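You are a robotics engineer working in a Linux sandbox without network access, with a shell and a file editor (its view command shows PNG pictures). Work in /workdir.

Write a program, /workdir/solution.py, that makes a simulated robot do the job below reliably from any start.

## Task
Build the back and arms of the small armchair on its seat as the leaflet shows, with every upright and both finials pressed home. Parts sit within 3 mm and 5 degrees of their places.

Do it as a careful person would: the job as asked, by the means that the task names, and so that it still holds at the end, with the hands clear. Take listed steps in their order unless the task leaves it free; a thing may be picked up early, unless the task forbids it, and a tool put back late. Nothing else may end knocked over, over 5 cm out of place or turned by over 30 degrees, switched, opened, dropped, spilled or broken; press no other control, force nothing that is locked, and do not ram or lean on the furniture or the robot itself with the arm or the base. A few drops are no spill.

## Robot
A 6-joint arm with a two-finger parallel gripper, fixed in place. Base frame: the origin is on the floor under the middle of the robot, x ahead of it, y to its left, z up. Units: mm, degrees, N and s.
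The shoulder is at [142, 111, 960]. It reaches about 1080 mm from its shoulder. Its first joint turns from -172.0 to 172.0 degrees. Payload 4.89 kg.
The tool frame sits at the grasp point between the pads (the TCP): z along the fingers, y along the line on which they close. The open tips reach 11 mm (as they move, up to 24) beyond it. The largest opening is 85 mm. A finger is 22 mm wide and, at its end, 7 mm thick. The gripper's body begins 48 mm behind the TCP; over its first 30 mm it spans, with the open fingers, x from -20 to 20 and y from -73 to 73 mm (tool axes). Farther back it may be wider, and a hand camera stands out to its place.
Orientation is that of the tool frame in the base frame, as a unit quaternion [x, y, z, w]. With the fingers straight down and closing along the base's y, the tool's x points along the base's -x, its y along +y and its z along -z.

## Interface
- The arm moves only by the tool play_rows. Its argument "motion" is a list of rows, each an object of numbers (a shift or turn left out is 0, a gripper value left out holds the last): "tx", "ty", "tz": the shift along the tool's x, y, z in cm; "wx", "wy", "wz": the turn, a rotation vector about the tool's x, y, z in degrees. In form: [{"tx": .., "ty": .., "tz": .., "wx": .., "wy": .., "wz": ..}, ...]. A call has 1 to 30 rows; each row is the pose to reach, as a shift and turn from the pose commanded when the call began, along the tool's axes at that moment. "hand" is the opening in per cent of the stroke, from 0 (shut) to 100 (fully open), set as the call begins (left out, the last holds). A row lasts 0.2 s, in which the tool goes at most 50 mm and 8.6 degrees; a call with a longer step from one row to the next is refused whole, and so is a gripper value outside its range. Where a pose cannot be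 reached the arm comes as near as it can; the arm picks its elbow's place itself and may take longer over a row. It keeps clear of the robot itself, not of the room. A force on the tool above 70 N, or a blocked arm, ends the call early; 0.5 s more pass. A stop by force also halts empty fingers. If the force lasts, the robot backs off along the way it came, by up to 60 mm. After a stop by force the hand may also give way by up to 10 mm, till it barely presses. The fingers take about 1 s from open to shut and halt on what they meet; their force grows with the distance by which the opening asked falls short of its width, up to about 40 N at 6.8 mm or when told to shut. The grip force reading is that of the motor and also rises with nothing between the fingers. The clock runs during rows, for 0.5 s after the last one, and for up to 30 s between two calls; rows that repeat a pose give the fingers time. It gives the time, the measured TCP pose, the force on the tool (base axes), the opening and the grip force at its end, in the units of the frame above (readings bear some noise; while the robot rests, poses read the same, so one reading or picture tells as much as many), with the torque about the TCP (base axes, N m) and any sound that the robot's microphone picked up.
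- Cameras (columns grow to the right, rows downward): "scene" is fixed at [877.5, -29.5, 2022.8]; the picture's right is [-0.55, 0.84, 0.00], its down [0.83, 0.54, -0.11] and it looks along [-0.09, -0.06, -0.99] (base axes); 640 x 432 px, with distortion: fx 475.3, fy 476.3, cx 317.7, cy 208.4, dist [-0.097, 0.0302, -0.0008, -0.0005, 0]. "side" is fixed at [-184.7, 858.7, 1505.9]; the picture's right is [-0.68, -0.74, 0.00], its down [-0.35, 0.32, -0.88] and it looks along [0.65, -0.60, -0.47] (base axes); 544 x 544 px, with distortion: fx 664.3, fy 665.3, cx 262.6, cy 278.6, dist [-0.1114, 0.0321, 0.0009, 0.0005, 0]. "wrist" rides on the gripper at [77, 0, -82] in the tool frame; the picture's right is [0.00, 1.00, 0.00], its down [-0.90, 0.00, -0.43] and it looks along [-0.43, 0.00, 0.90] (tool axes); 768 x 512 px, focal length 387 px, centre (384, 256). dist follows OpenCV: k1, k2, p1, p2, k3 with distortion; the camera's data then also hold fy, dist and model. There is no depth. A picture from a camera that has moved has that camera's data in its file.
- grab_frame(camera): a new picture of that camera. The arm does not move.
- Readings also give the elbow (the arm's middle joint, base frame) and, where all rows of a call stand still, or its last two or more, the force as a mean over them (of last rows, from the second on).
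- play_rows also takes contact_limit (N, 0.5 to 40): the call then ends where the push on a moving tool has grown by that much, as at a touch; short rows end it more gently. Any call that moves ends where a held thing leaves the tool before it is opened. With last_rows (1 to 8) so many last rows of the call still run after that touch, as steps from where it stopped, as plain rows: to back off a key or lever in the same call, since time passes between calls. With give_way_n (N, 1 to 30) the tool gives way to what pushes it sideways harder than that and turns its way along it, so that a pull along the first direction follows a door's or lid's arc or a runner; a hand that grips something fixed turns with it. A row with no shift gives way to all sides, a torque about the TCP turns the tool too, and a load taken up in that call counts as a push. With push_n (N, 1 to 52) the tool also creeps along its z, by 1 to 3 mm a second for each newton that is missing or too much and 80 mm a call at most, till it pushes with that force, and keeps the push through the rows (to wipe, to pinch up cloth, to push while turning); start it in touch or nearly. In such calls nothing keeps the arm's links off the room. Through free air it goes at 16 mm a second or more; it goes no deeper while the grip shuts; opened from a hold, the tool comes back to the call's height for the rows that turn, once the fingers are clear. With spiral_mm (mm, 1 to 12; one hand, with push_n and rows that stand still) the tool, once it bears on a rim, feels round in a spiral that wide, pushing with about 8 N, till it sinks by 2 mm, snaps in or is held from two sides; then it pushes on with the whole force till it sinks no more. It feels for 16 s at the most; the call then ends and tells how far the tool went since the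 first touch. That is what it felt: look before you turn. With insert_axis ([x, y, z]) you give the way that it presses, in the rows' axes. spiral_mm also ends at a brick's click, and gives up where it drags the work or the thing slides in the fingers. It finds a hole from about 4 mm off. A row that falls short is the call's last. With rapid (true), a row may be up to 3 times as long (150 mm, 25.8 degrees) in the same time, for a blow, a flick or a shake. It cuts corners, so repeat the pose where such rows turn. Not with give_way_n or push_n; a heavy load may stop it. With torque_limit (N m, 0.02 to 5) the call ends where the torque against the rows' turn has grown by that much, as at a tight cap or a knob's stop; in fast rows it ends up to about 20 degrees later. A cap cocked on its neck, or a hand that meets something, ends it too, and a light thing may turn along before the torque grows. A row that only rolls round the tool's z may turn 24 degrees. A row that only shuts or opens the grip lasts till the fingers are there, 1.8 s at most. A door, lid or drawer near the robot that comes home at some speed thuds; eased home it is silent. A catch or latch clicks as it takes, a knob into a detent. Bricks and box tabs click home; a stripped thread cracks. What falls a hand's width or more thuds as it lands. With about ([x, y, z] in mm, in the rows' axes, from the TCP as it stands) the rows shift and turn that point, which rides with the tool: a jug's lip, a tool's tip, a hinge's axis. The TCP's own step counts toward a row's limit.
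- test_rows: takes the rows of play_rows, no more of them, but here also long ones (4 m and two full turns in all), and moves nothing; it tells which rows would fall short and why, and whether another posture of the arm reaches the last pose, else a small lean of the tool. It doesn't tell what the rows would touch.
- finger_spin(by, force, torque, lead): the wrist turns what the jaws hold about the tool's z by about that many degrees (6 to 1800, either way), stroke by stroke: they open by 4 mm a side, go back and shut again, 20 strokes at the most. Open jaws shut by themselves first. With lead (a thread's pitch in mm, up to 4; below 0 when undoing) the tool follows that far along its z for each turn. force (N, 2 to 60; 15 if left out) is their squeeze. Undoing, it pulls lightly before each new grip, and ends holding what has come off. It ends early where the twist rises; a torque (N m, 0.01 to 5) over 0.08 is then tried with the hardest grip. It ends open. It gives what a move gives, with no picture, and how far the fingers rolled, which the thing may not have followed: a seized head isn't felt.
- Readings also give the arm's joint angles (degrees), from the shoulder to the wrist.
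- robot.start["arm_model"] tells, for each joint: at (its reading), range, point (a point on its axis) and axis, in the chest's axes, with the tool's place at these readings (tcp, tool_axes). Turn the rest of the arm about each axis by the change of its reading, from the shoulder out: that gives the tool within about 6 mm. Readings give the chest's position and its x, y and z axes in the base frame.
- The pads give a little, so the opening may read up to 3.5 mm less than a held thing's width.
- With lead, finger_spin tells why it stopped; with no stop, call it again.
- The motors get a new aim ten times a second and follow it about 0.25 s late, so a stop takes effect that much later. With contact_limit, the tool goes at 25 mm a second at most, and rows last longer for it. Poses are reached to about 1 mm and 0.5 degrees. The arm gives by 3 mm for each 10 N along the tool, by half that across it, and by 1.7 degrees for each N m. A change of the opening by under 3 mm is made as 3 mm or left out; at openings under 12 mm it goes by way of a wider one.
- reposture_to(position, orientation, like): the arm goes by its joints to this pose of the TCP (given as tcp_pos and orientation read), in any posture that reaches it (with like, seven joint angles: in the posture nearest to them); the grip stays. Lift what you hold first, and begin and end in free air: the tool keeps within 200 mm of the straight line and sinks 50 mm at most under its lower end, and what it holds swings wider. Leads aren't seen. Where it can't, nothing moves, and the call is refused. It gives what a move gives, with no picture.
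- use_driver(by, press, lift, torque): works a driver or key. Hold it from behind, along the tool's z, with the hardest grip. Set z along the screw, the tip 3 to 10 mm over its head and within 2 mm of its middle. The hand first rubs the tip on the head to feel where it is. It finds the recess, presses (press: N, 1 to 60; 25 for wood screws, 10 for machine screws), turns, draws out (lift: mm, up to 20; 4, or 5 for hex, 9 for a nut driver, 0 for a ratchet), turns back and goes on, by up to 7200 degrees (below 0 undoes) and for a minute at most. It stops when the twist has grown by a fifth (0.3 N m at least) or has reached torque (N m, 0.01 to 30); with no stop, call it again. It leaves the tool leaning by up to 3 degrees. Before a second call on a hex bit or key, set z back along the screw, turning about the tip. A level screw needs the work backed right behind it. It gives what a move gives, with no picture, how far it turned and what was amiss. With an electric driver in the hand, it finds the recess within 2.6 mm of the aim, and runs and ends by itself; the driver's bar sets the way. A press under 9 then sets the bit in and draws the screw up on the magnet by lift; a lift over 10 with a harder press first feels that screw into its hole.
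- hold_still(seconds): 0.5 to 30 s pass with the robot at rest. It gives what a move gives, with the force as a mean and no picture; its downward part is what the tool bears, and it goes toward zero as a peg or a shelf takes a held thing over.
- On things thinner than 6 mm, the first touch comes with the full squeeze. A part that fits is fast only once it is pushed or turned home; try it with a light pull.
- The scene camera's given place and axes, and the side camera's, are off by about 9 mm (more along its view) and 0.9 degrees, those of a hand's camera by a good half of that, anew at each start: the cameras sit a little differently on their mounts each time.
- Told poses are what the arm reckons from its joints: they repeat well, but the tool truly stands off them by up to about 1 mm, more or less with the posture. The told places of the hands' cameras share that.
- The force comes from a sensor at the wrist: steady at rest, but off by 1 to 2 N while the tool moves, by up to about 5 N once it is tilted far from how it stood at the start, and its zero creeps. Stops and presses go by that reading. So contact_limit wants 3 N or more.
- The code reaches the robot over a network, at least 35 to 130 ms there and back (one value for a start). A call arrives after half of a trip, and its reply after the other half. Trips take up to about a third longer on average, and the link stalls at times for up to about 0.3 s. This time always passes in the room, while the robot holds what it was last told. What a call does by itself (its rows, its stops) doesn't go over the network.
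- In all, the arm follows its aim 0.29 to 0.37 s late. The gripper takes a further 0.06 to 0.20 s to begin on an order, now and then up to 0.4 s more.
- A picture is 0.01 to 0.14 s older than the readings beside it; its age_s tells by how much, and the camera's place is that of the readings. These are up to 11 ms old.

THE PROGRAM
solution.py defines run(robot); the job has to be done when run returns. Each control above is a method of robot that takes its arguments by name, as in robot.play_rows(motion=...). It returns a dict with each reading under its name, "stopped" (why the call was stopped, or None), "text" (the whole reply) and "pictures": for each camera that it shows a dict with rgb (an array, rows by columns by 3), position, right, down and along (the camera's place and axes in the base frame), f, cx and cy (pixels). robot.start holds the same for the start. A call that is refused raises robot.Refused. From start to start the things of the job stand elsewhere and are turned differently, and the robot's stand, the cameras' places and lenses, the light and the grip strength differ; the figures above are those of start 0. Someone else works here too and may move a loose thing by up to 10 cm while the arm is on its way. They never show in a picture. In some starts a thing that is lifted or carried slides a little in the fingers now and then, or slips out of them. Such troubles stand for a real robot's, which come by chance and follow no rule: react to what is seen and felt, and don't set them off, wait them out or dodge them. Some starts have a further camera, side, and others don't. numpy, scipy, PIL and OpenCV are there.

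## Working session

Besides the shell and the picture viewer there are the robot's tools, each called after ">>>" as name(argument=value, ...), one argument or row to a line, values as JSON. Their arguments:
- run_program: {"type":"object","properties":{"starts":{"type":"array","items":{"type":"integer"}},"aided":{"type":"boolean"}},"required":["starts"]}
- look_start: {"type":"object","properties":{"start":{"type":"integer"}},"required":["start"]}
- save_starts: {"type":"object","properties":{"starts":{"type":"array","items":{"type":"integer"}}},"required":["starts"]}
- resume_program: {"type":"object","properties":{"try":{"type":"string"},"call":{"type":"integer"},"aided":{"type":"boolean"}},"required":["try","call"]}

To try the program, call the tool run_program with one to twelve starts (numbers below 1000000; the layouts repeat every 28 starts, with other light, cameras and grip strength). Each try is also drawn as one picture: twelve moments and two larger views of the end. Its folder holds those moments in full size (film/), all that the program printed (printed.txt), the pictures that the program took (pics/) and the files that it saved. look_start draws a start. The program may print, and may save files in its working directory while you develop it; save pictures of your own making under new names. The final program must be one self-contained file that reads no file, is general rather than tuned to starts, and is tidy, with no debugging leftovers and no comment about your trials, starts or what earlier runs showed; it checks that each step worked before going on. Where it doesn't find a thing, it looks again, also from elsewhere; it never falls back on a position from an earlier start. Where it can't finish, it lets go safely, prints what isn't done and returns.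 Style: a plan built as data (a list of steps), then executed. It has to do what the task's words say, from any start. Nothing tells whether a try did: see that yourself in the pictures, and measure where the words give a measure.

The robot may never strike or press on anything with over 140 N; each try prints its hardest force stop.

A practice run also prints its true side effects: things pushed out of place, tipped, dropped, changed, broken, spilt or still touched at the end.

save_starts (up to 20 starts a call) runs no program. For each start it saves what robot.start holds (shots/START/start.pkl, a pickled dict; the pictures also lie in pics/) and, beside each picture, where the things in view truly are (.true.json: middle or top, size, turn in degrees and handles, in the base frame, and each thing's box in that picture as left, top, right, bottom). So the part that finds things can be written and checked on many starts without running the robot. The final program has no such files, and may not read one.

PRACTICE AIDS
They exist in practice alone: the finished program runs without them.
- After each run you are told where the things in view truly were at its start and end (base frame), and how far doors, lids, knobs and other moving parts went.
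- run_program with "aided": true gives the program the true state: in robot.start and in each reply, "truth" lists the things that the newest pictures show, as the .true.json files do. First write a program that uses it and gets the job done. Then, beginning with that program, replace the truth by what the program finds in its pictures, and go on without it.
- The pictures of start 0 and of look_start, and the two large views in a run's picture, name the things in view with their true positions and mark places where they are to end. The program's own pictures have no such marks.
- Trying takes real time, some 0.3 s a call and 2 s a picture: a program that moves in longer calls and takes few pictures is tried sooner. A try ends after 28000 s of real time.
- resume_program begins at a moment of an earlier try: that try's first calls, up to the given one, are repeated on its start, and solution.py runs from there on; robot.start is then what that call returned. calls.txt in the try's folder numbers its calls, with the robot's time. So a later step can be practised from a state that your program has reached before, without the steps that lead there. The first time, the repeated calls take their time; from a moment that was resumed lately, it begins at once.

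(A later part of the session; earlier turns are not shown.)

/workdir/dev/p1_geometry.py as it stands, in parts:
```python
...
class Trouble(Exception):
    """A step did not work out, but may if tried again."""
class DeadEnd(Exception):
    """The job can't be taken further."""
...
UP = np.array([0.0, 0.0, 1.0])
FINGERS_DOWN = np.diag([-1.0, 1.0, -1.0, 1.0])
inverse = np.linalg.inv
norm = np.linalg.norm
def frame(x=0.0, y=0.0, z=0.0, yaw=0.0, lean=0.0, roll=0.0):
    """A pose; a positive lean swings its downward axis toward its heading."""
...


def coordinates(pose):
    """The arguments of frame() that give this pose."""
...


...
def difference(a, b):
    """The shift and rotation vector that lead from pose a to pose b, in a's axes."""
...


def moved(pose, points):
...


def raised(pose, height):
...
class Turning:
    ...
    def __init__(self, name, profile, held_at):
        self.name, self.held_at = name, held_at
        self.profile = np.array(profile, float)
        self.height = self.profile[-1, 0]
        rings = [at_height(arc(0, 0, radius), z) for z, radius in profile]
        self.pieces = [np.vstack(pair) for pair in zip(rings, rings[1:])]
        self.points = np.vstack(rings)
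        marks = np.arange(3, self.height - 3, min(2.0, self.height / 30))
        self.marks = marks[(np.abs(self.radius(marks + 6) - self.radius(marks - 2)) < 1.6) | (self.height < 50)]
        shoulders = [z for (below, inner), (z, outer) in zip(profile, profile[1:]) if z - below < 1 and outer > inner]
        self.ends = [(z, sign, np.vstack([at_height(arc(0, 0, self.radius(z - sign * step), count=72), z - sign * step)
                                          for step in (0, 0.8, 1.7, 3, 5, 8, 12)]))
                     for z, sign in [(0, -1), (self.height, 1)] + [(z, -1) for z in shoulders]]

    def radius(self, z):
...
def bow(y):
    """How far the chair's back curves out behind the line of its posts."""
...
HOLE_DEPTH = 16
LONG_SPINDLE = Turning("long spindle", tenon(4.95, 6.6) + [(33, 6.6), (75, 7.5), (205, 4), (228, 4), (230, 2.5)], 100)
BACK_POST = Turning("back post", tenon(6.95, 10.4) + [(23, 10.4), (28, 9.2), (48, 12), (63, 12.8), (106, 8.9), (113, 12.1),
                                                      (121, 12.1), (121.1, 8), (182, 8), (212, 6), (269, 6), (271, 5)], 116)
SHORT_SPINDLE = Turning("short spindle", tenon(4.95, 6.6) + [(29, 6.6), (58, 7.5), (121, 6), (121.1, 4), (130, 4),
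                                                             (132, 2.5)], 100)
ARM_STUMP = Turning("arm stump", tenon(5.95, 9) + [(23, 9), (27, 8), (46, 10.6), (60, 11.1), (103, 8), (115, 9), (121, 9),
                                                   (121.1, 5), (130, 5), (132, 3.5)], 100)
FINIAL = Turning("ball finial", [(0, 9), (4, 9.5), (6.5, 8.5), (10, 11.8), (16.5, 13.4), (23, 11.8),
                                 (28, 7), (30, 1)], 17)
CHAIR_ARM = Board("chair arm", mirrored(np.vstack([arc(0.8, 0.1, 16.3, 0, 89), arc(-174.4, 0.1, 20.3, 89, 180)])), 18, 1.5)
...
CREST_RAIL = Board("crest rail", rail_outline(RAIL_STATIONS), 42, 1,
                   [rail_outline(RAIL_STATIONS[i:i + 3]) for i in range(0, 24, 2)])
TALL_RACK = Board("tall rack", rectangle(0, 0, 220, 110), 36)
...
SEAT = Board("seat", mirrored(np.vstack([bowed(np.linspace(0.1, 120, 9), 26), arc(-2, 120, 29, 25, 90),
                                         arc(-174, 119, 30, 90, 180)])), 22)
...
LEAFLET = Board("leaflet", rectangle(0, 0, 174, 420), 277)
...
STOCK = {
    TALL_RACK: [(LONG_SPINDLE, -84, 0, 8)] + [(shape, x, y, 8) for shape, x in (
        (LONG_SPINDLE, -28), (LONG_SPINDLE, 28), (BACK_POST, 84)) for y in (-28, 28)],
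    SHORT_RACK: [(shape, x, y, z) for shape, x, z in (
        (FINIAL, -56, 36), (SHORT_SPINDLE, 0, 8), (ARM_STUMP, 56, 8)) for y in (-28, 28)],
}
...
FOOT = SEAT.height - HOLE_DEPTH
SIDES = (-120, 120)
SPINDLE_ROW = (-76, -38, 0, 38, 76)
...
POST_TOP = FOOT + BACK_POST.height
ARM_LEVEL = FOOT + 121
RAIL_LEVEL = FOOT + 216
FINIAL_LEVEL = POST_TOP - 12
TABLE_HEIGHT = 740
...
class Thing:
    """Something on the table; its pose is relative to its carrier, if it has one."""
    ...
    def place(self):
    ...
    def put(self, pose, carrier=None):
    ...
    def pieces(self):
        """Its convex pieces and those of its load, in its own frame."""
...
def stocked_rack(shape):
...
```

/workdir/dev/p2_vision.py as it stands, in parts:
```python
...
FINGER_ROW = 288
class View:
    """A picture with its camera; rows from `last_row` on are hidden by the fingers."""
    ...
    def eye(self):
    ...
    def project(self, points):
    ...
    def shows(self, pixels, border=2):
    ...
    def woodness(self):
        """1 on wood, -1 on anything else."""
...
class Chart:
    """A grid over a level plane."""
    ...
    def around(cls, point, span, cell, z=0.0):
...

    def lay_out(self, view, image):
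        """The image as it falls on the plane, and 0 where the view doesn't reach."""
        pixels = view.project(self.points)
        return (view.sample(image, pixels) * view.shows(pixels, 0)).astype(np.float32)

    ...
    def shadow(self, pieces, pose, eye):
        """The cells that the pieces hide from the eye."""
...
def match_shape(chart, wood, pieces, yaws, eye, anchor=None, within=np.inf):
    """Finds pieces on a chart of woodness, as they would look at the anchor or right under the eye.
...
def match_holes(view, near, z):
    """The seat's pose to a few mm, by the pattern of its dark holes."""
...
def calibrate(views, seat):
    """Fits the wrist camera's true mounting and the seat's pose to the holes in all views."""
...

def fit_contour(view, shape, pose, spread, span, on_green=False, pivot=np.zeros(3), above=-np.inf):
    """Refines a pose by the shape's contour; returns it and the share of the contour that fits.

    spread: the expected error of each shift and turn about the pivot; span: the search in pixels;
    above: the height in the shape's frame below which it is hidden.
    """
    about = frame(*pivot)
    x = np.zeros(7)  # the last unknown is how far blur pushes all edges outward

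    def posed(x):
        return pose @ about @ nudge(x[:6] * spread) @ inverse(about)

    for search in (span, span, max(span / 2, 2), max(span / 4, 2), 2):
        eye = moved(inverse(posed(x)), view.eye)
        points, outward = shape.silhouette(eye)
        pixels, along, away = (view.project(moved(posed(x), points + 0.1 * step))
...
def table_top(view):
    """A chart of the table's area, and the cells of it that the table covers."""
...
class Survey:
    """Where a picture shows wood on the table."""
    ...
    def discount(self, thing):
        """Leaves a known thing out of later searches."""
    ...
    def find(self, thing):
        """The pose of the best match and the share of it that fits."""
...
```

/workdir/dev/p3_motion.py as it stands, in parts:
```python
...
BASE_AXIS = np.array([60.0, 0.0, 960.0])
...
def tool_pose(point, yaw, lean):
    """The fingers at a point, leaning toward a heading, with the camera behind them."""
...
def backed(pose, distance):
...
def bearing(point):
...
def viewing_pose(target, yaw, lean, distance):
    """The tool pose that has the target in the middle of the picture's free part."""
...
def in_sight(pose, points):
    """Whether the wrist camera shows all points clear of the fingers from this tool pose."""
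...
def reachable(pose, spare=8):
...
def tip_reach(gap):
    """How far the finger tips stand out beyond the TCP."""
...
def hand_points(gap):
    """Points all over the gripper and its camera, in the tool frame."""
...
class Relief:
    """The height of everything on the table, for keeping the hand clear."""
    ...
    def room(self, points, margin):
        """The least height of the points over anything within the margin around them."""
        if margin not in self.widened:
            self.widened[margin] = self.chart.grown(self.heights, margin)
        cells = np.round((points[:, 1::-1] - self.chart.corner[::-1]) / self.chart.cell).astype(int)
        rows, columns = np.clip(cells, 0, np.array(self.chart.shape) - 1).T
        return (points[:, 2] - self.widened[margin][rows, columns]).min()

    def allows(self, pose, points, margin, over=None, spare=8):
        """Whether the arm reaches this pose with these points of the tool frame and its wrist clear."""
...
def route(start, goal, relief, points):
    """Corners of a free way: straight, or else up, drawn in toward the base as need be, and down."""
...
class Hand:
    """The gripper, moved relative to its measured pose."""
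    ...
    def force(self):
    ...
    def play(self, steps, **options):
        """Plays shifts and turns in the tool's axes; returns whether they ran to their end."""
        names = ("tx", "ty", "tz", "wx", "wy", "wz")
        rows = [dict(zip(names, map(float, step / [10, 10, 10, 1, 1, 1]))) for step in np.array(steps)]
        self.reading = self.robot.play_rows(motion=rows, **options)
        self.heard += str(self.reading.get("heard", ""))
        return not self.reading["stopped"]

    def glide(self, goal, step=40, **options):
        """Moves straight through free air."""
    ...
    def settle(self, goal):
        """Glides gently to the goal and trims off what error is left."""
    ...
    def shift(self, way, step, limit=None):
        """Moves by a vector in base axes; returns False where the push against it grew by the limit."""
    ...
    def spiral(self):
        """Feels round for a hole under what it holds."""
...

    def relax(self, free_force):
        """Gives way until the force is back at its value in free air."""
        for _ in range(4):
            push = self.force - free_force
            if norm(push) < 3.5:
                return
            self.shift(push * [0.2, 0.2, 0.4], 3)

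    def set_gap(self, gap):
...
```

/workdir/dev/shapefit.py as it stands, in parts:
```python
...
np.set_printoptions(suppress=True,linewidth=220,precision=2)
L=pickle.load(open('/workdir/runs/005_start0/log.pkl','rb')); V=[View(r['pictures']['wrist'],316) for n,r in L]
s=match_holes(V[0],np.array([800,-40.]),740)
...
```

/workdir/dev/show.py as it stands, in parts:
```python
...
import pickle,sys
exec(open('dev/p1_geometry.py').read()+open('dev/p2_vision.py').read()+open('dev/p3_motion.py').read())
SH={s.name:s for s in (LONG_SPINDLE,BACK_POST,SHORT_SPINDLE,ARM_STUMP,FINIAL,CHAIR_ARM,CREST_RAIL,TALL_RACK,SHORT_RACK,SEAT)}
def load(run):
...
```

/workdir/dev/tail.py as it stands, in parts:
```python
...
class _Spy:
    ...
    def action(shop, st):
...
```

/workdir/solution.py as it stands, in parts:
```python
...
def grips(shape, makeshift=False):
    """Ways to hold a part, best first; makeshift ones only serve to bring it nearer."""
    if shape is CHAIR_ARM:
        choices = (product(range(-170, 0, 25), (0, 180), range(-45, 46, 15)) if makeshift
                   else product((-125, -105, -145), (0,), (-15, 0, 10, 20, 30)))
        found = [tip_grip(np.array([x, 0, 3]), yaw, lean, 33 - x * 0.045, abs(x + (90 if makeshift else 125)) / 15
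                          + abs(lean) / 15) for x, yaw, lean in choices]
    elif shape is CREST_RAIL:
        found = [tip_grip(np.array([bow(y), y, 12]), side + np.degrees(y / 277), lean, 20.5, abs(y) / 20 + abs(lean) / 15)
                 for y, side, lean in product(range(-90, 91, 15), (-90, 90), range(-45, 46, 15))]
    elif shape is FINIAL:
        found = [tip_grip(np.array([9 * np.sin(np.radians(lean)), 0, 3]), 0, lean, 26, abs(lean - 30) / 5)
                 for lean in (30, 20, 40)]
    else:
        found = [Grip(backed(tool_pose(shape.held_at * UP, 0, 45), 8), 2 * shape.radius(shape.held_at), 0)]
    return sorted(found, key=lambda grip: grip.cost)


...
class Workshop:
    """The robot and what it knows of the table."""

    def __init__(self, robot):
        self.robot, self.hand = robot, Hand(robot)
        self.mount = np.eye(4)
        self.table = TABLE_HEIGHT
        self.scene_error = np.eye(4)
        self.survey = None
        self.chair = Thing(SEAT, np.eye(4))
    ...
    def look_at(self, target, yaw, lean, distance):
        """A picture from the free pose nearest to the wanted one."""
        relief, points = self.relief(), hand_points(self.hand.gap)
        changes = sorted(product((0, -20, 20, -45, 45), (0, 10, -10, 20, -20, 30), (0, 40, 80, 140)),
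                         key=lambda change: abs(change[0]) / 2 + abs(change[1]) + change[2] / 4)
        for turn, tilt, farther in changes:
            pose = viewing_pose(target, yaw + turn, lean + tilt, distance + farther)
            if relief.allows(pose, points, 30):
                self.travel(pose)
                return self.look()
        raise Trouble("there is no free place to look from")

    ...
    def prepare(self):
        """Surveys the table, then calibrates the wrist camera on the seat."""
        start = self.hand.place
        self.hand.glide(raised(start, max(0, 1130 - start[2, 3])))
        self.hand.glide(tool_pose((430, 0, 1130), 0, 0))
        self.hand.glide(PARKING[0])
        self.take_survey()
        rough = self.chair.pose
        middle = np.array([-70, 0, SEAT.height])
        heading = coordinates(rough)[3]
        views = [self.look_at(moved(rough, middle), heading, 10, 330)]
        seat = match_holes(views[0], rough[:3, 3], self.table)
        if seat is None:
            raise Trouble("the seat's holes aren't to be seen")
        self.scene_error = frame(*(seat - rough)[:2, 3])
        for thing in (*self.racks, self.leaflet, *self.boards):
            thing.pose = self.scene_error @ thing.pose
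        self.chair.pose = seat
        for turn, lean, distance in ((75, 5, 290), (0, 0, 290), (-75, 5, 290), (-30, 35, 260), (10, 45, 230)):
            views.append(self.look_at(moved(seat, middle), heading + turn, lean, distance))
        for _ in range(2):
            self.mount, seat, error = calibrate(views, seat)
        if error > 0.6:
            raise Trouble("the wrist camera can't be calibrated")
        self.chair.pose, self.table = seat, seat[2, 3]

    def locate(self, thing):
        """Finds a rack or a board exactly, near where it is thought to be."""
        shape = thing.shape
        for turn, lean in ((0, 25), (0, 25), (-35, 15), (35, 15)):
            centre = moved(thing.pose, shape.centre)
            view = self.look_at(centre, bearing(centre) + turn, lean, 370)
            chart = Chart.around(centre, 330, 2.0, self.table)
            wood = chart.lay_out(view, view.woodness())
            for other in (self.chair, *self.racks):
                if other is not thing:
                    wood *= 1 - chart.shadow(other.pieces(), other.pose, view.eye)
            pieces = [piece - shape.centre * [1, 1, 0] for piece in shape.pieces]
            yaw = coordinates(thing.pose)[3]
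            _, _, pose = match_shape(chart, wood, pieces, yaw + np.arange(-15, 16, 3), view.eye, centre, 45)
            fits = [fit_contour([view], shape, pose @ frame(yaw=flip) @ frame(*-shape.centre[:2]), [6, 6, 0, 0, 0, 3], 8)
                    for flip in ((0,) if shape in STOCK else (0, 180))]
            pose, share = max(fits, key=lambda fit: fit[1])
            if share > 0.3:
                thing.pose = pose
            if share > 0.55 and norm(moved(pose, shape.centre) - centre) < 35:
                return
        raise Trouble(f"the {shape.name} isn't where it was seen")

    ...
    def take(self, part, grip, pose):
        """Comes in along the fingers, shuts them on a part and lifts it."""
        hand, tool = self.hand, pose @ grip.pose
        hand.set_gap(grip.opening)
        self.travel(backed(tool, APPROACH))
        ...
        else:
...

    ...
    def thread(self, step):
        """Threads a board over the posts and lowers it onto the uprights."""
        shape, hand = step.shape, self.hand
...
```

View /workdir/start0/pics/000_scene.png

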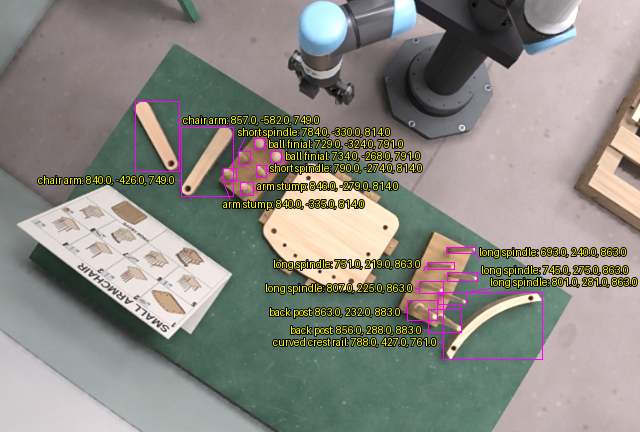

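View /workdir/start0/pics/000_side.png

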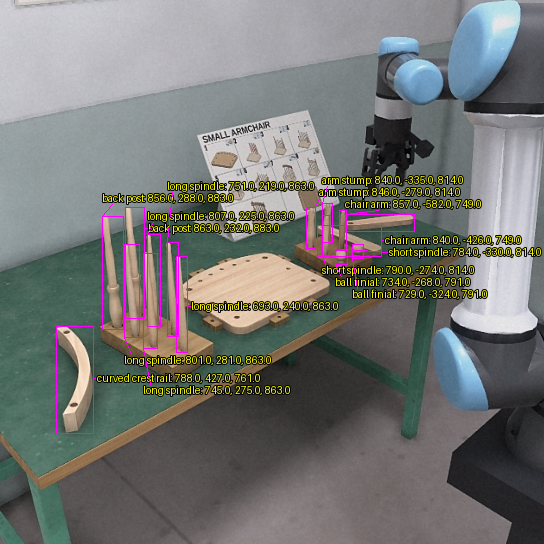

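```bash
cd /workdir; python - <<'P'
import re
s=open('dev/p2_vision.py').read()
s=s.replace("on_green=False, pivot=np.zeros(3), above=-np.inf):","on_green=False, about=np.eye(4), above=-np.inf):")
s=s.replace("spread: the expected error of each shift and turn about the pivot; span: the search in pixels;","spread: the expected error of each shift and turn of the frame `about`; span: the search in pixels;")
s=s.replace("    about = frame(*pivot)\n","")
open('dev/p2_vision.py','w').write(s)
s=open('dev/p3_motion.py').read()
s=s.replace('''        self.reading = self.robot.play_rows(motion=rows, **options)
''','''        try:
            self.reading = self.robot.play_rows(motion=rows, **options)
        except self.robot.Refused as refusal:
            raise Trouble(f"a move was refused ({refusal})") from refusal
''')
open('dev/p3_motion.py','w').write(s)
P
cat > dev/p4_job.py <<'P'
# ---------------------------------------------------------------- choosing grips

APPROACH = 75
LIFT = 45
HOVER = 25


@dataclass(frozen=True, eq=False)
class Grip:
    """A way to hold a part, in the part's frame.

    pose: the tool; hinge: the pads' middle, y along the closing line; cost: how little it is liked.
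    With a roll, the hand comes in leaning sideways and the part tips to suit as the fingers shut.
    """
    pose: np.ndarray
    hinge: np.ndarray
    width: float
    cost: float = 0.0
    roll: float = 0.0

    @property
    def opening(self):
        return round(self.width + 12 + abs(self.roll) / 2)

    @property
    def entry(self):
        return self.hinge @ frame(roll=self.roll) @ inverse(self.hinge) @ self.pose


def tips_at(point, yaw, lean, gap):
    """The tool pose that has the lowest edge of the finger tips at a point."""
    return tool_pose(point, yaw, lean) @ frame(-11 * np.sign(lean), 0, -tip_reach(gap))


def tip_grip(x, y, z, yaw, lean, width, cost, roll=0):
    """A grip with the finger tips, which come down to the height z."""
    edge = moved(frame(x, y, z, yaw), (-np.clip(lean / 4, -8, 8), 0, 0))
    return Grip(tips_at(edge, yaw, lean, width), frame(x, y, z + 10, yaw), width, cost, roll)


@lru_cache(maxsize=None)
def grips(shape, makeshift=False):
    """Ways to hold a part, best first; makeshift ones only serve to bring it nearer."""
    if shape is CHAIR_ARM and makeshift:
        found = [tip_grip(x, 0, 3, yaw, lean, 33 - x * 0.046, abs(x + 95) / 15 + abs(lean) / 15)
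                 for x, yaw, lean in product(range(-170, 0, 25), (0, 180), range(-45, 46, 15))]
    elif shape is CHAIR_ARM:
        found = [tip_grip(x, 0, 3, 0, lean, 33 - x * 0.046, abs(x + 125) / 15 + abs(lean) / 15)
                 for x, lean in product((-125, -110, -145), (-15, 0, 10, 20, 30))]
    elif shape is CREST_RAIL:
        found = [tip_grip(bow(y), y, 12, side + np.degrees(np.arctan(y / 277)), lean, 20.5,
                          abs(y) / 15 + abs(lean) / 15 + abs(roll) / 5, roll)
                 for y, side, lean, roll in product(range(-90, 91, 30 if makeshift else 15), (-90, 90),
                                                    range(-45, 46, 15), (0, -8, 8, -16, 16) if makeshift else (0,))]
    elif shape is FINIAL:
        found = [tip_grip(2, 0, 3, 0, lean, 26, abs(lean - 30) / 5) for lean in (30, 20, 40)]
    else:
        found = [Grip(backed(tool_pose(shape.held_at * UP, 0, 45), 8), frame(z=shape.held_at),
                      2 * shape.radius(shape.held_at))]
    return sorted(found, key=lambda grip: grip.cost)


def roomiest(relief, place, tool, opening, lift, spins):
    """A part's pose, spun about its axis if it may be, and the room that this leaves the hand."""
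    def leeway(pose):
        way_in = [backed(pose @ tool, APPROACH * share) for share in (0, 1 / 3, 2 / 3, 1)]
        return relief.leeway([raised(pose @ tool, lift), *way_in], hand_points(opening))

    poses = [frame(*place[:3, 3], bearing(place[:3, 3]) + turn) for turn in sorted(range(-75, 76, 5), key=abs)]
    return max(((pose, leeway(pose)) for pose in (poses if spins else [place])), key=lambda pair: pair[1])


def choose_grip(relief, shape, source, target, lift, makeshift=False):
    """The best grip that works at both places, with the part's poses there, or None."""
    best, best_cost, spins = None, np.inf, isinstance(shape, Turning)
    for grip in grips(shape, makeshift):
        if grip.cost - 2 < best_cost:
            start, room = roomiest(relief, source, grip.entry, grip.opening, LIFT, spins)
            end, more_room = roomiest(relief, target, grip.pose, grip.opening, lift, spins) if room else (None, 0)
            cost = grip.cost - min(room, more_room) / 6
            if more_room and cost < best_cost:
                best, best_cost = (grip, start, end), cost
    return best


def can_take(relief, shape, place):
    return any(roomiest(relief, place, grip.entry, grip.opening, LIFT, False)[1] for grip in grips(shape, True))


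# ---------------------------------------------------------------- finding things

PARKING = [tool_pose((250, y, 1130), np.sign(y) * 60, 0) for y in (-450, 450)]
SEAT_VIEWS = ((75, 5, 290), (0, 0, 290), (-75, 5, 290), (-30, 35, 260), (10, 45, 230))


class Bench:
    """The robot and what it knows of the table."""

    def __init__(self, robot):
        self.robot, self.hand = robot, Hand(robot)
        self.mount = self.scene_error = np.eye(4)
        self.table, self.table_top = TABLE_HEIGHT, None
        self.chair, self.leaflet = Thing(SEAT), Thing(LEAFLET)
        self.racks = [stocked_rack(shape) for shape in STOCK]
        self.loose = [Thing(shape) for shape in (CHAIR_ARM, CHAIR_ARM, CREST_RAIL)]

    def relief(self, *ignored, planned=()):
        standing = [self.chair, *self.racks, self.leaflet, *self.loose, *planned]
        things = [thing for base in standing for thing in (base, *base.load)]
        return Relief(self.table, [thing for thing in things if thing not in ignored])

    def hand_with_load(self):
        return np.vstack([hand_points(round(self.hand.gap))]
                         + [moved(part.pose, part.shape.points) for part in self.hand.load])

    def travel(self, goal):
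        for corner in route(self.hand.place, goal, self.relief(), self.hand_with_load())[1:]:
            self.hand.glide(frame(*corner) @ FINGERS_DOWN)

    def look(self, last_row=FINGER_ROW):
        view = View(self.robot.grab_frame(camera="wrist")["pictures"]["wrist"], last_row)
        view.pose = view.told @ self.mount
        return view

    def look_at(self, points, yaw, lean, distance):
        """A picture of the points from the free pose nearest to the wanted one."""
        relief, middle = self.relief(), (points.min(axis=0) + points.max(axis=0)) / 2
        changes = product((0, -20, 20, -45, 45, -70, 70), (0, 10, -10, 20, -20, 30), (0, 40, 80, 140, 220))
        for turn, tilt, farther in sorted(changes, key=lambda change: np.abs(change) @ [1 / 3, 1, 1 / 4]):
            pose = viewing_pose(middle, yaw + turn, lean + tilt, distance + farther)
            if in_sight(pose, points) and relief.allows(pose, self.hand_with_load(), 30):
                self.travel(pose)
                return self.look()
        raise Trouble("there is no free place to look from")

    def overviews(self):
        """Pictures of the table: from the fixed camera with the arm drawn aside, then from the wrist."""
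        for parking in sorted(PARKING, key=lambda pose: norm(pose - self.hand.place)):
            self.travel(parking)
            view = View(self.robot.grab_frame(camera="scene")["pictures"]["scene"])
            view.pose = self.scene_error @ view.told
            self.table_top = table_top(view)
            yield view
        for y in (-500, -250, 0, 250, 500):
            point = np.array([[780, y, self.table]])
            yield self.look_at(point, bearing(point[0]), 10, 520)

    def take_stock(self, sought):
        """Finds these things roughly, wherever they are on the table."""
        sought = list(sought)
        for view in self.overviews():
            survey = Survey(view, *self.table_top)
            for thing in (self.chair, *self.racks, *self.loose):
                if thing not in sought:
                    survey.discount(thing)
            for thing in list(sought):
                pose, share = survey.find(thing)
                if share > (0.38 if thing in (*self.loose, self.leaflet) else 0.6):
                    thing.pose = pose
                    survey.discount(thing)
                    sought.remove(thing)
            if not sought:
                return
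        raise Trouble(f"the {sought[0].shape.name} isn't to be seen")

    def survey(self, _):
        """Finds all things, and calibrates the cameras on the seat."""
        start = self.hand.place
        self.hand.glide(raised(start, max(0, 1130 - start[2, 3])))
        self.hand.glide(tool_pose((430, 0, 1130), 0, 0))
        things = [self.chair, *self.racks, self.leaflet, *self.loose]
        self.take_stock(things)
        rough, middle = self.chair.pose, [(-70, 0, SEAT.height)]
        views = [self.look_at(moved(rough, middle), bearing(rough[:3, 3]), 10, 330)]
        seat = match_holes(views[0], rough[:3, 3], self.table)
        if seat is None:
            raise Trouble("the seat's holes aren't to be seen")
        correction = frame(*(seat - rough)[:2, 3])
        self.scene_error = correction @ self.scene_error
        self.table_top[0].shift(correction)
        for thing in things:
            thing.pose = correction @ thing.pose
        self.chair.pose = seat
        for turn, lean, distance in SEAT_VIEWS:
            views.append(self.look_at(moved(seat, middle), bearing(seat[:3, 3]) + turn, lean, distance))
        for _ in range(2):
            mount, seat, error = calibrate(views, seat)
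        if error > 0.6:
            raise Trouble("the wrist camera can't be calibrated")
        self.mount, self.chair.pose, self.table = mount, seat, seat[2, 3]

    def locate(self, thing):
        """Finds a rack or a loose part exactly, near where it is thought to be."""
        shape = thing.shape
        for turn, lean in ((0, 25), (-35, 15), (35, 15)):
            centre = moved(thing.pose, shape.centre)
            view = self.look_at(moved(thing.pose, np.vstack(shape.pieces)), bearing(centre) + turn, lean, 330)
            chart = Chart.around(centre, 330, 2.0, self.table)
            wood = chart.lay_out(view, view.woodness())
            for other in (self.chair, *self.racks):
                if other is not thing:
                    wood *= 1 - chart.shadow(other.pieces(), other.pose, view.eye)
            centring = frame(*-shape.centre[:2])
            yaws = coordinates(thing.pose)[3] + np.arange(-15, 16, 3)
            _, rough = match_shape(chart, wood, [moved(centring, piece) for piece in shape.pieces], yaws,
                                   view.eye, centre, 45)
            fits = [fit_contour(view, shape, rough @ frame(yaw=flip) @ centring, [6, 6, 0, 0, 0, 3], 8, True)
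                    for flip in (0, 180)]
            pose, share = max(fits, key=lambda fit: fit[1] + sum(
                fit_contour(view, part.shape, fit[0] @ part.pose, [1, 1, 0, 0, 0, 0], 3)[1] for part in thing.load))
            if share > 0.55:
                thing.pose = pose
                if view.shows(view.project(moved(pose, np.vstack(shape.pieces)))).all():
                    return
        raise Trouble(f"the {shape.name} isn't where it was seen")


# ---------------------------------------------------------------- handling parts

class Workshop(Bench):
    """The bench, with ways to handle parts and to join them."""

    def __init__(self, robot):
        super().__init__(robot)
        self.grip = None

    @property
    def held(self):
        return self.hand.load[0]

    def take(self, part, grip, pose):
        """Comes in along the fingers, shuts them on a part and lifts it."""
        hand, name, tool = self.hand, part.shape.name, pose @ grip.entry
        hand.set_gap(grip.opening)
        self.travel(backed(tool, APPROACH))
        seen, share = fit_contour(self.look(), part.shape, pose, [2, 2, 0, 0, 0, 0], 8, part.carrier is None,
                                  above=self.table + TALL_RACK.height - pose[2, 3] if part.carrier else -np.inf)
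        if share < 0.35 or norm(difference(pose, seen)[:3]) > 5:
            raise Trouble(f"the {name} isn't where it was")
        hand.settle(tool)
        hand.set_gap(0)
        if abs(hand.gap - grip.width) > 5:
            raise Trouble(f"the fingers missed the {name}")
        slack, free_force = difference(hand.place, tool), hand.force
        if part in self.loose:
            self.loose.remove(part)
        part.put(frame(slack[0], 0, slack[2]) @ inverse(grip.pose), hand)
        self.grip = grip
        if not hand.shift(LIFT * UP, 3, limit=6):
            raise Trouble(f"the {name} doesn't come free")

    def let_go(self, pose, carrier=None):
        if carrier is None:
            self.loose.append(self.held)
        self.held.put(pose, carrier)
        self.hand.set_gap(self.grip.opening)
        self.hand.glide(backed(self.hand.place, APPROACH), 20)

    def bring(self, pose):
        """Moves the held part gently to a pose close by."""
        self.hand.settle(pose @ inverse(self.held.pose))

    def see_in_hand(self, slides=(0, -7, 7, -14), pitches=(0,), fixed_height=False):
        """Measures how the part sits in the fingers; returns how far this moves its origin."""
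        part, hinge = self.held, self.grip.hinge
        view, expected = self.look(None if part.shape is FINIAL else FINGER_ROW), part.place
        along = 4 if isinstance(part.shape, Board) else 1.5
        spread = [along, 0.7, 0 if fixed_height else 3, 0.5, 2, 0.3]
        fits = [fit_contour(view, part.shape, expected @ hinge @ frame(z=slide, lean=pitch) @ inverse(hinge),
                            spread, 10, about=hinge) for slide, pitch in product(slides, pitches)]
        pose, share = max(fits, key=lambda fit: fit[1] - norm(difference(expected, fit[0])) / 300)
        if share < 0.4:
            raise Trouble(f"the {part.shape.name} doesn't show in the fingers")
        part.pose = inverse(self.hand.place) @ pose
        return norm(difference(expected, pose)[:3])

    def feel_down(self, level, limit=5):
        """Lowers the held part until it bears; returns how far above the level it then is."""
        self.hand.shift((level - 6 - self.held.place[2, 3]) * UP, 1.5, limit)
        return self.held.place[2, 3] - level

    def free_spots(self, part):
        """Poses on the bare table that a part could be put down at, the nearest first."""
        relief, (chart, top) = self.relief(part), self.table_top
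        inside = cv2.erode(top, np.ones((15, 15), np.uint8))
        here = moved(part.place, part.shape.centre)[:2]
        spots = sorted(product(range(520, 1000, 40), range(-640, 640, 40)), key=lambda spot: norm(spot - here))
        for (x, y), turn in product(spots, (0, 30, -30, 60, -60, 90, -90)):
            pose = frame(x, y, self.table, bearing((x, y)) + turn) @ frame(*-part.shape.centre[:2])
            rim = moved(pose, part.shape.points)
            if inside[chart.cells(rim)].all() and relief.room(rim, 36) > -1:
                yield pose

    def put_down(self, spot):
        self.travel(raised(spot, HOVER) @ inverse(self.held.pose))
        self.feel_down(spot[2, 3], 4)
        self.let_go(spot)

    def move_aside(self, part, suits):
        """Puts a part, by a makeshift grip, on the nearest spot that suits; returns whether it could."""
        relief = self.relief(part)
        if can_take(relief, part.shape, part.pose):
            for spot in filter(suits, self.free_spots(part)):
                if choice := choose_grip(relief, part.shape, part.pose, spot, LIFT, True):
                    self.take(part, *choice[:2])
                    self.put_down(spot)
                    return True
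        return False

    def drag(self, board):
        """Draws a board that is out of reach nearer, with the finger tips on its top."""
        hand, relief = self.hand, self.relief(board)
        middle = moved(board.pose, board.shape.centre) + board.shape.height / 2 * UP
        rim = moved(board.pose, board.shape.points)
        for length, turn, lean in product((30, 45, 60, 90, 15), (0, -30, 30, -60, 60), (45, 55, 65)):
            way = moved(frame(yaw=bearing(middle) + turn), (-length, 0, 0))
            tool = tips_at(middle, bearing(middle), lean, 14)
            if (all(relief.room(rim + share * way, 6) > -1 for share in (0.3, 0.6, 1))
                    and relief.leeway([tool, raised(tool, HOVER), frame(*way) @ tool], hand_points(14))
                    and (length == 15 or can_take(relief, board.shape, frame(*0.7 * way) @ board.pose))):
                hand.set_gap(14)
                self.travel(raised(tool, HOVER))
                if hand.shift(-(HOVER + 6) * UP, 1.5, limit=4):
                    raise Trouble(f"the fingers missed the {board.shape.name}")
                hand.shift(-3 * UP, 1)
                hand.shift(way, 3)
                hand.shift(HOVER * UP, 8)
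                board.pose = frame(*way) @ board.pose
                return
        raise Trouble(f"the {board.shape.name} is out of reach")

    def fetch(self, step):
        """Brings a part of the step's kind to just above its place; returns its pose at home."""
        home = self.chair.place @ step.place
        lift = step.depth + (10 if isinstance(step.shape, Board) else HOVER)
        stock = [part for parts in (self.loose, *(rack.load for rack in self.racks)) for part in parts
                 if part.shape is step.shape]
        part = min(stock, key=lambda part: norm(moved(part.place, part.shape.centre)[:2] - BASE_AXIS[:2]))
        for _ in range(5):
            self.locate(part.carrier or part)
            relief = self.relief(part)
            if choice := choose_grip(relief, part.shape, part.place, home, lift):
                grip, source, home = choice
                self.take(part, grip, source)
                self.travel(raised(home, lift) @ grip.pose)
                return home
            if part.carrier:
                break
            if not self.move_aside(part, lambda spot: choose_grip(relief, part.shape, spot, home, lift)):
                self.drag(part)
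        raise Trouble(f"there is no room to take the {step.shape.name}")

    def touch_off(self, home):
        """Finds the height of the held upright's foot by a touch on the seat beside its hole."""
        part, beside = self.held, raised(home @ frame(-18), HOLE_DEPTH)
        self.bring(raised(beside, 15))
        if self.hand.shift(-35 * UP, 1.2, limit=4):
            raise Trouble(f"the {part.shape.name} doesn't touch the seat")
        part.pose = inverse(self.hand.place) @ raised(part.place, beside[2, 3] - part.place[2, 3])
        self.hand.shift(12 * UP, 4)
        self.see_in_hand((0,), (0, -4, 4, -8, 8), fixed_height=True)

    def enter(self, step, home):
        """Feels the held part into its joint, as far as it goes without force."""
        hand, level = self.hand, home[2, 3]
        for attempt in range(3):
            if (self.see_in_hand() > 1.2 or attempt) and step.place[2, 3] == FOOT:
                self.touch_off(home)
            self.bring(raised(home, step.depth + 5))
            free_force, hand.heard = hand.force, ""
            for _ in range(2):
                if self.feel_down(level) < step.slack:
                    return free_force
                hand.spiral()
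            hand.shift((level + step.depth + 15 - self.held.place[2, 3]) * UP, 3)
        raise Trouble(f"the {step.shape.name} doesn't go into its place")

    def tamp(self, part):
        """Presses a part home from above with the shut fingers."""
        hand, top = self.hand, moved(part.place, part.shape.height * UP)
        tools = [backed(tool_pose(top, bearing(top), lean), tip_reach(0)) @ frame(y=3.5) for lean in (0, 10, 20, 30)]
        tool = next((tool for tool in tools if reachable(raised(tool, LIFT))), tools[-1])
        hand.set_gap(0)
        self.travel(raised(tool, LIFT))
        free_force, hand.heard = hand.force, ""
        hand.shift(-(LIFT + 5) * UP, 1.5, limit=5)
        was_home = hand.place[2, 3] < tool[2, 3] + 1
        snapped = hand.press(free_force, 40)
        hand.shift(LIFT * UP, 8)
        if not (snapped or was_home):
            raise DeadEnd(f"the {part.shape.name} can't be pressed home")

    # ------------------------------------------------------------ the steps

    def lay_ready(self, _):
        """Moves the boards that the uprights would put out of reach."""
        uprights = [Thing(step.shape, self.chair.place @ step.place) for step in PLAN if step.depth == HOLE_DEPTH]
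        stock = [part for rack in self.racks for part in rack.load]
        for thing in (*self.racks, *self.loose):
            self.locate(thing)
        for board in list(self.loose):
            step = next(step for step in PLAN if step.shape is board.shape)
            later, home = self.relief(board, *stock, planned=uprights), self.chair.place @ step.place

            def suits(spot):
                return choose_grip(later, board.shape, spot, home, step.depth + 10)

            if not suits(board.pose):
                self.move_aside(board, suits)

    def press_in(self, step):
        """Takes an upright or a finial and presses it home."""
        free_force = self.enter(step, self.fetch(step))
        part, snapped = self.held, self.hand.press(free_force, 30)
        self.let_go(step.place, self.chair)
        if not snapped:
            self.tamp(part)

    def thread(self, step):
        """Threads a board over the posts and lowers it onto the uprights."""
        home = self.fetch(step)
        self.enter(step, home)
        board = self.held
        self.let_go(step.place, self.chair)
        fit_contour(self.look(), board.shape, home, [1, 1, 3, 1, 1, 0.5], 8)

    def recover(self):
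        """Frees the hand and looks the table over again."""
        hand = self.hand
        if hand.load:
            raise DeadEnd("holding")
        if not self.relief().allows(hand.place, self.hand_with_load(), 3):
            hand.set_gap(hand.gap + 10)
            hand.glide(backed(hand.place, APPROACH), 20)
        if self.table_top is not None:
            self.take_stock([*self.racks, *self.loose])

    def carry_out(self, step):
        for attempt in range(5):
            try:
                if attempt:
                    self.recover()
                return step.action(self, step)
            except Trouble as trouble:
                reason = trouble
        raise DeadEnd(reason)

    def withdraw(self):
        self.travel(min(PARKING, key=lambda pose: norm(pose - self.hand.place)))


# ---------------------------------------------------------------- the plan

@dataclass(frozen=True, eq=False)
class Step:
    """place: the part's pose on the seat; depth: the length of its way in; slack: what force may be left to do."""
    name: str
    action: object
    shape: object = None
    place: np.ndarray = None
    depth: float = 0.0
    slack: float = 0.0


def upright(shape, x, y):
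    return Step(f"press in a {shape.name}", Workshop.press_in, shape, frame(x, y, FOOT), HOLE_DEPTH, 9)


def board(shape, y, level):
    return Step(f"put on a {shape.name}", Workshop.thread, shape, frame(0, y, level), POST_TOP - level, 4)


def finial(y):
    return Step("press on a finial", Workshop.press_in, FINIAL, frame(0, y, FINIAL_LEVEL), POST_TOP - FINIAL_LEVEL, 7)


PLAN = [
    Step("find the parts", Workshop.survey),
    Step("lay the boards ready", Workshop.lay_ready),
    *(upright(LONG_SPINDLE, bow(y), y) for y in sorted(SPINDLE_ROW, key=abs)),
    *(upright(BACK_POST, 0, y) for y in SIDES),
    *(upright(SHORT_SPINDLE, -83, y) for y in SIDES),
    *(upright(ARM_STUMP, -166, y) for y in SIDES),
    *(board(CHAIR_ARM, y, ARM_LEVEL) for y in SIDES),
    board(CREST_RAIL, 0, RAIL_LEVEL),
    *(finial(y) for y in SIDES),
]


def run(robot):
    shop, steps = Workshop(robot), list(PLAN)
    try:
        while steps:
            shop.carry_out(steps[0])
            steps.pop(0)
    except DeadEnd as reason:
        print(f"Stopped, as {reason}. Not done: {', '.join(step.name for step in steps)}.")
        return
    shop.withdraw()
P
python - <<'P'
s=open('dev/p2_vision.py').read()
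s=s.replace('''    def lay_out(self, view, image):''','''    def shift(self, pose):
        self.points, self.corner = moved(pose, self.points), self.corner + pose[:2, 3]

    def cells(self, points):
        """The rows and columns under the points."""
        cells = np.round((points[:, 1::-1] - self.corner[::-1]) / self.cell).astype(int)
        return tuple(np.clip(cells, 0, np.array(self.shape) - 1).T)

    def lay_out(self, view, image):''')
open('dev/p2_vision.py','w').write(s)
s=open('dev/p3_motion.py').read()
s=s.replace('''        cells = np.round((points[:, 1::-1] - self.chart.corner[::-1]) / self.chart.cell).astype(int)
        rows, columns = np.clip(cells, 0, np.array(self.chart.shape) - 1).T
        return (points[:, 2] - self.widened[margin][rows, columns]).min()
''','''        return (points[:, 2] - self.widened[margin][self.chart.cells(points)]).min()
''')
s=s.replace('''    def relax(self, free_force):''','''    def press(self, free_force, most):
        """Pushes down ever harder until a joint snaps, or the push stops growing; returns whether it snapped."""
        pushes = [-np.inf] * 2
        while "snap" not in self.heard and pushes[-2] + 1 < (push := (self.force - free_force)[2]) < most:
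            pushes.append(push)
            self.shift(-2.5 * UP, 1)
        self.relax(free_force)
        return "snap" in self.heard

    def relax(self, free_force):''')
open('dev/p3_motion.py','w').write(s)
s=open('dev/p1_geometry.py').read()
s=s.replace('''        self.points = np.vstack(rings)
''','''        self.points = np.vstack(rings)
        self.centre = self.height / 2 * UP
''')
open('dev/p1_geometry.py','w').write(s)
P
grep -n "shift\|press_home\|snap" runs/013_start5/printed.txt | tail -40 | cut -c1-220
```

```text
69:[421]    shift {'contact_limit': 9} [ 823.9   47.6 1008. ] F [-0.5 -0.5 -0.8] M [0.04, -0.04, 0.01] gap 20.8   
70:[422]    shift {'contact_limit': 9} [824.3  47.3 996.5] F [-1.8  0.   7. ] M [-0.09, -0.02, 0.02] gap 20.8   
71:[423]    shift {'contact_limit': 9} [824.4  47.3 996.3] F [-1.6 -0.1 14.4] M [0.02, 0.0, 0.03] gap 20.8   
72:[424]    shift {'contact_limit': 9} [823.9  47.6 994.6] F [-0.9 -0.8 19.2] M [0.12, -0.04, 0.02] gap 20.8   
73:[425]    shift {'contact_limit': 9} [824.6  47.4 993.2] F [-0.7 -0.4 19.2] M [0.13, 0.03, 0.01] gap 20.8   
74:[426]    shift {'contact_limit': 9} [824.   47.5 991.4] F [-0.2 -1.2 18.8] M [0.14, 0.04, 0.01] gap 20.8   
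75:[427]    shift {'contact_limit': 9} [823.9  47.5 991.4] F [ 0.3 -1.4 16.6] M [0.13, 0.02, 0.03] gap 20.8   
76:[428]    shift {'contact_limit': 9} [824.2  47.4 991.3] F [-1.  -0.6 14.6] M [0.11, 0.02, 0.02] gap 20.8   
77:[429]    shift {'contact_limit': 9} [823.9  47.5 991.4] F [ 0.4 -1.4 12.9] M [0.11, 0.0, 0.02] gap 20.8   
78:[430]    shift {'contact_limit': 9} [824.1  47.5 991.4] F [-0.9 -0.6 11. ] M [0.1, 0.01, 0.01] gap 20.8   
79:[431]    shift {'contact_limit': 9} [824.2  47.4 991.4] F [-0.9 -0.6  9.1] M [0.1, -0.01, 0.04] gap 20.8   
80:[432]    press_home  [824.2  47.4 991.3] F [-1.  -0.7 14.6] M [0.13, 0.05, 0.02] gap 20.8   
81:[433]    press_home  [824.6  47.4 990.3] F [-1.6 -0.6 18.7] M [0.15, -0.03, 0.03] gap 20.8   
82:[434]    press_home  [823.9  47.8 987.8] F [-0.6 -1.4 18.9] M [0.13, 0.0, 0.03] gap 20.8   
83:[435]    press_home  [824.6  47.5 984.6] F [-1.4 -0.7 19.3] M [0.12, 0.05, 0.01] gap 20.8   
84:[436]    press_home  [824.3  47.8 981.4] F [-0.7 -0.8 19.4] M [0.05, 0.01, 0.03] gap 20.8   
85:[437]    press_home  [824.7  47.8 978.5] F [-0.6 -1.  18.9] M [0.18, 0.16, 0.03] gap 20.8   
86:[438]    press_home  [824.   47.5 975.5] F [ 0.1 -0.6 19.3] M [0.02, 0.17, 0.02] gap 20.8   
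87:[439]    press_home  [824.4  47.7 972. ] F [-0.5 -0.6 18.8] M [0.02, 0.07, 0.01] gap 20.8   
88:[440]    press_home  [824.   47.8 969.4] F [-1.1 -0.7 18.9] M [0.08, 0.02, 0.01] gap 20.5   
89:[441]    press_home  [824.3  47.9 967.2] F [-0.9 -1.4 20.7] M [0.13, 0.05, 0.02] gap 20.5   
90:[442]    press_home  [824.3  48.  966.9] F [-1.1 -1.5 26.6] M [0.17, 0.12, 0.02] gap 20.5   
91:[443]    press_home  [824.4  48.  966.8] F [-1.5 -1.4 30.4] M [0.19, 0.13, 0.02] gap 20.5   
92:[444]    press_home  [823.9  47.5 966.7] F [-0.6 -0.9  8.8] M [0.1, -0.06, 0.01] gap 20.5   
93:[445]    press_home  [823.9  47.5 966.8] F [-0.9 -0.9  1.6] M [0.12, -0.09, 0.01] gap 20.5   
101:[465]    shift {'contact_limit': 6} [ 735.1 -194.   848.5] F [-1.  -0.9 -0.2] M [0.12, -0.11, 0.1] gap 26.0   
103:[475]    shift {'contact_limit': 9} [ 791.7  -70.7 1032.4] F [-1.2 -0.7  6.9] M [0.12, -0.09, 0.08] gap 26.0   
104:[476]    press_home  [ 791.6  -70.7 1032.3] F [-1.  -0.5 12.3] M [0.11, -0.13, 0.07] gap 26.0   
105:[477]    press_home  [ 791.7  -70.9 1031.1] F [-0.3 -0.2 16.6] M [0.13, -0.06, 0.09] gap 26.0  snap 
106:[478]    press_home  [ 791.8  -70.9 1031.1] F [-0.4 -0.8  5.3] M [0.11, -0.1, 0.06] gap 26.0   
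107:[479]    press_home  [ 791.8  -70.9 1031.1] F [-0.6 -1.   1.8] M [0.08, -0.01, 0.07] gap 26.0   
115:[491]    shift {'contact_limit': 6} [ 735.1 -250.5  849. ] F [-0.6 -1.4  0.1] M [0.21, 0.0, 0.13] gap 26.5   
117:[501]    shift {'contact_limit': 9} [ 791.7  169.4 1033.8] F [-0.7 -0.3  6.7] M [0.12, -0.08, 0.08] gap 26.5   
118:[502]    press_home  [ 791.6  169.3 1033.6] F [-1.3 -0.6 11.7] M [0.14, -0.08, 0.09] gap 26.5   
119:[503]    press_home  [ 791.6  169.3 1033.5] F [-1.5 -0.6 15. ] M [0.14, -0.13, 0.09] gap 26.5   
120:[504]    press_home  [ 791.7  169.4 1032.2] F [ 4.3  1.  18.9] M [0.08, -0.12, 0.11] gap 26.5  snap 
121:[505]    press_home  [ 791.9  169.4 1032.3] F [-0.7 -0.3  6.7] M [0.11, -0.02, 0.06] gap 26.5   
122:[506]    press_home  [ 791.9  169.4 1032.3] F [-0.3 -0.4  3.9] M [0.16, 0.0, 0.07] gap 26.5   
123:[507]    press_home  [ 792.   169.5 1032.3] F [-2.1 -2.9  2.2] M [0.19, 0.04, 0.04] gap 26.5   
124:[508]    press_home  [ 792.   169.4 1032.3] F [-1.3 -1.2 -1. ] M [0.2, 0.05, 0.04] gap 26.5   
```

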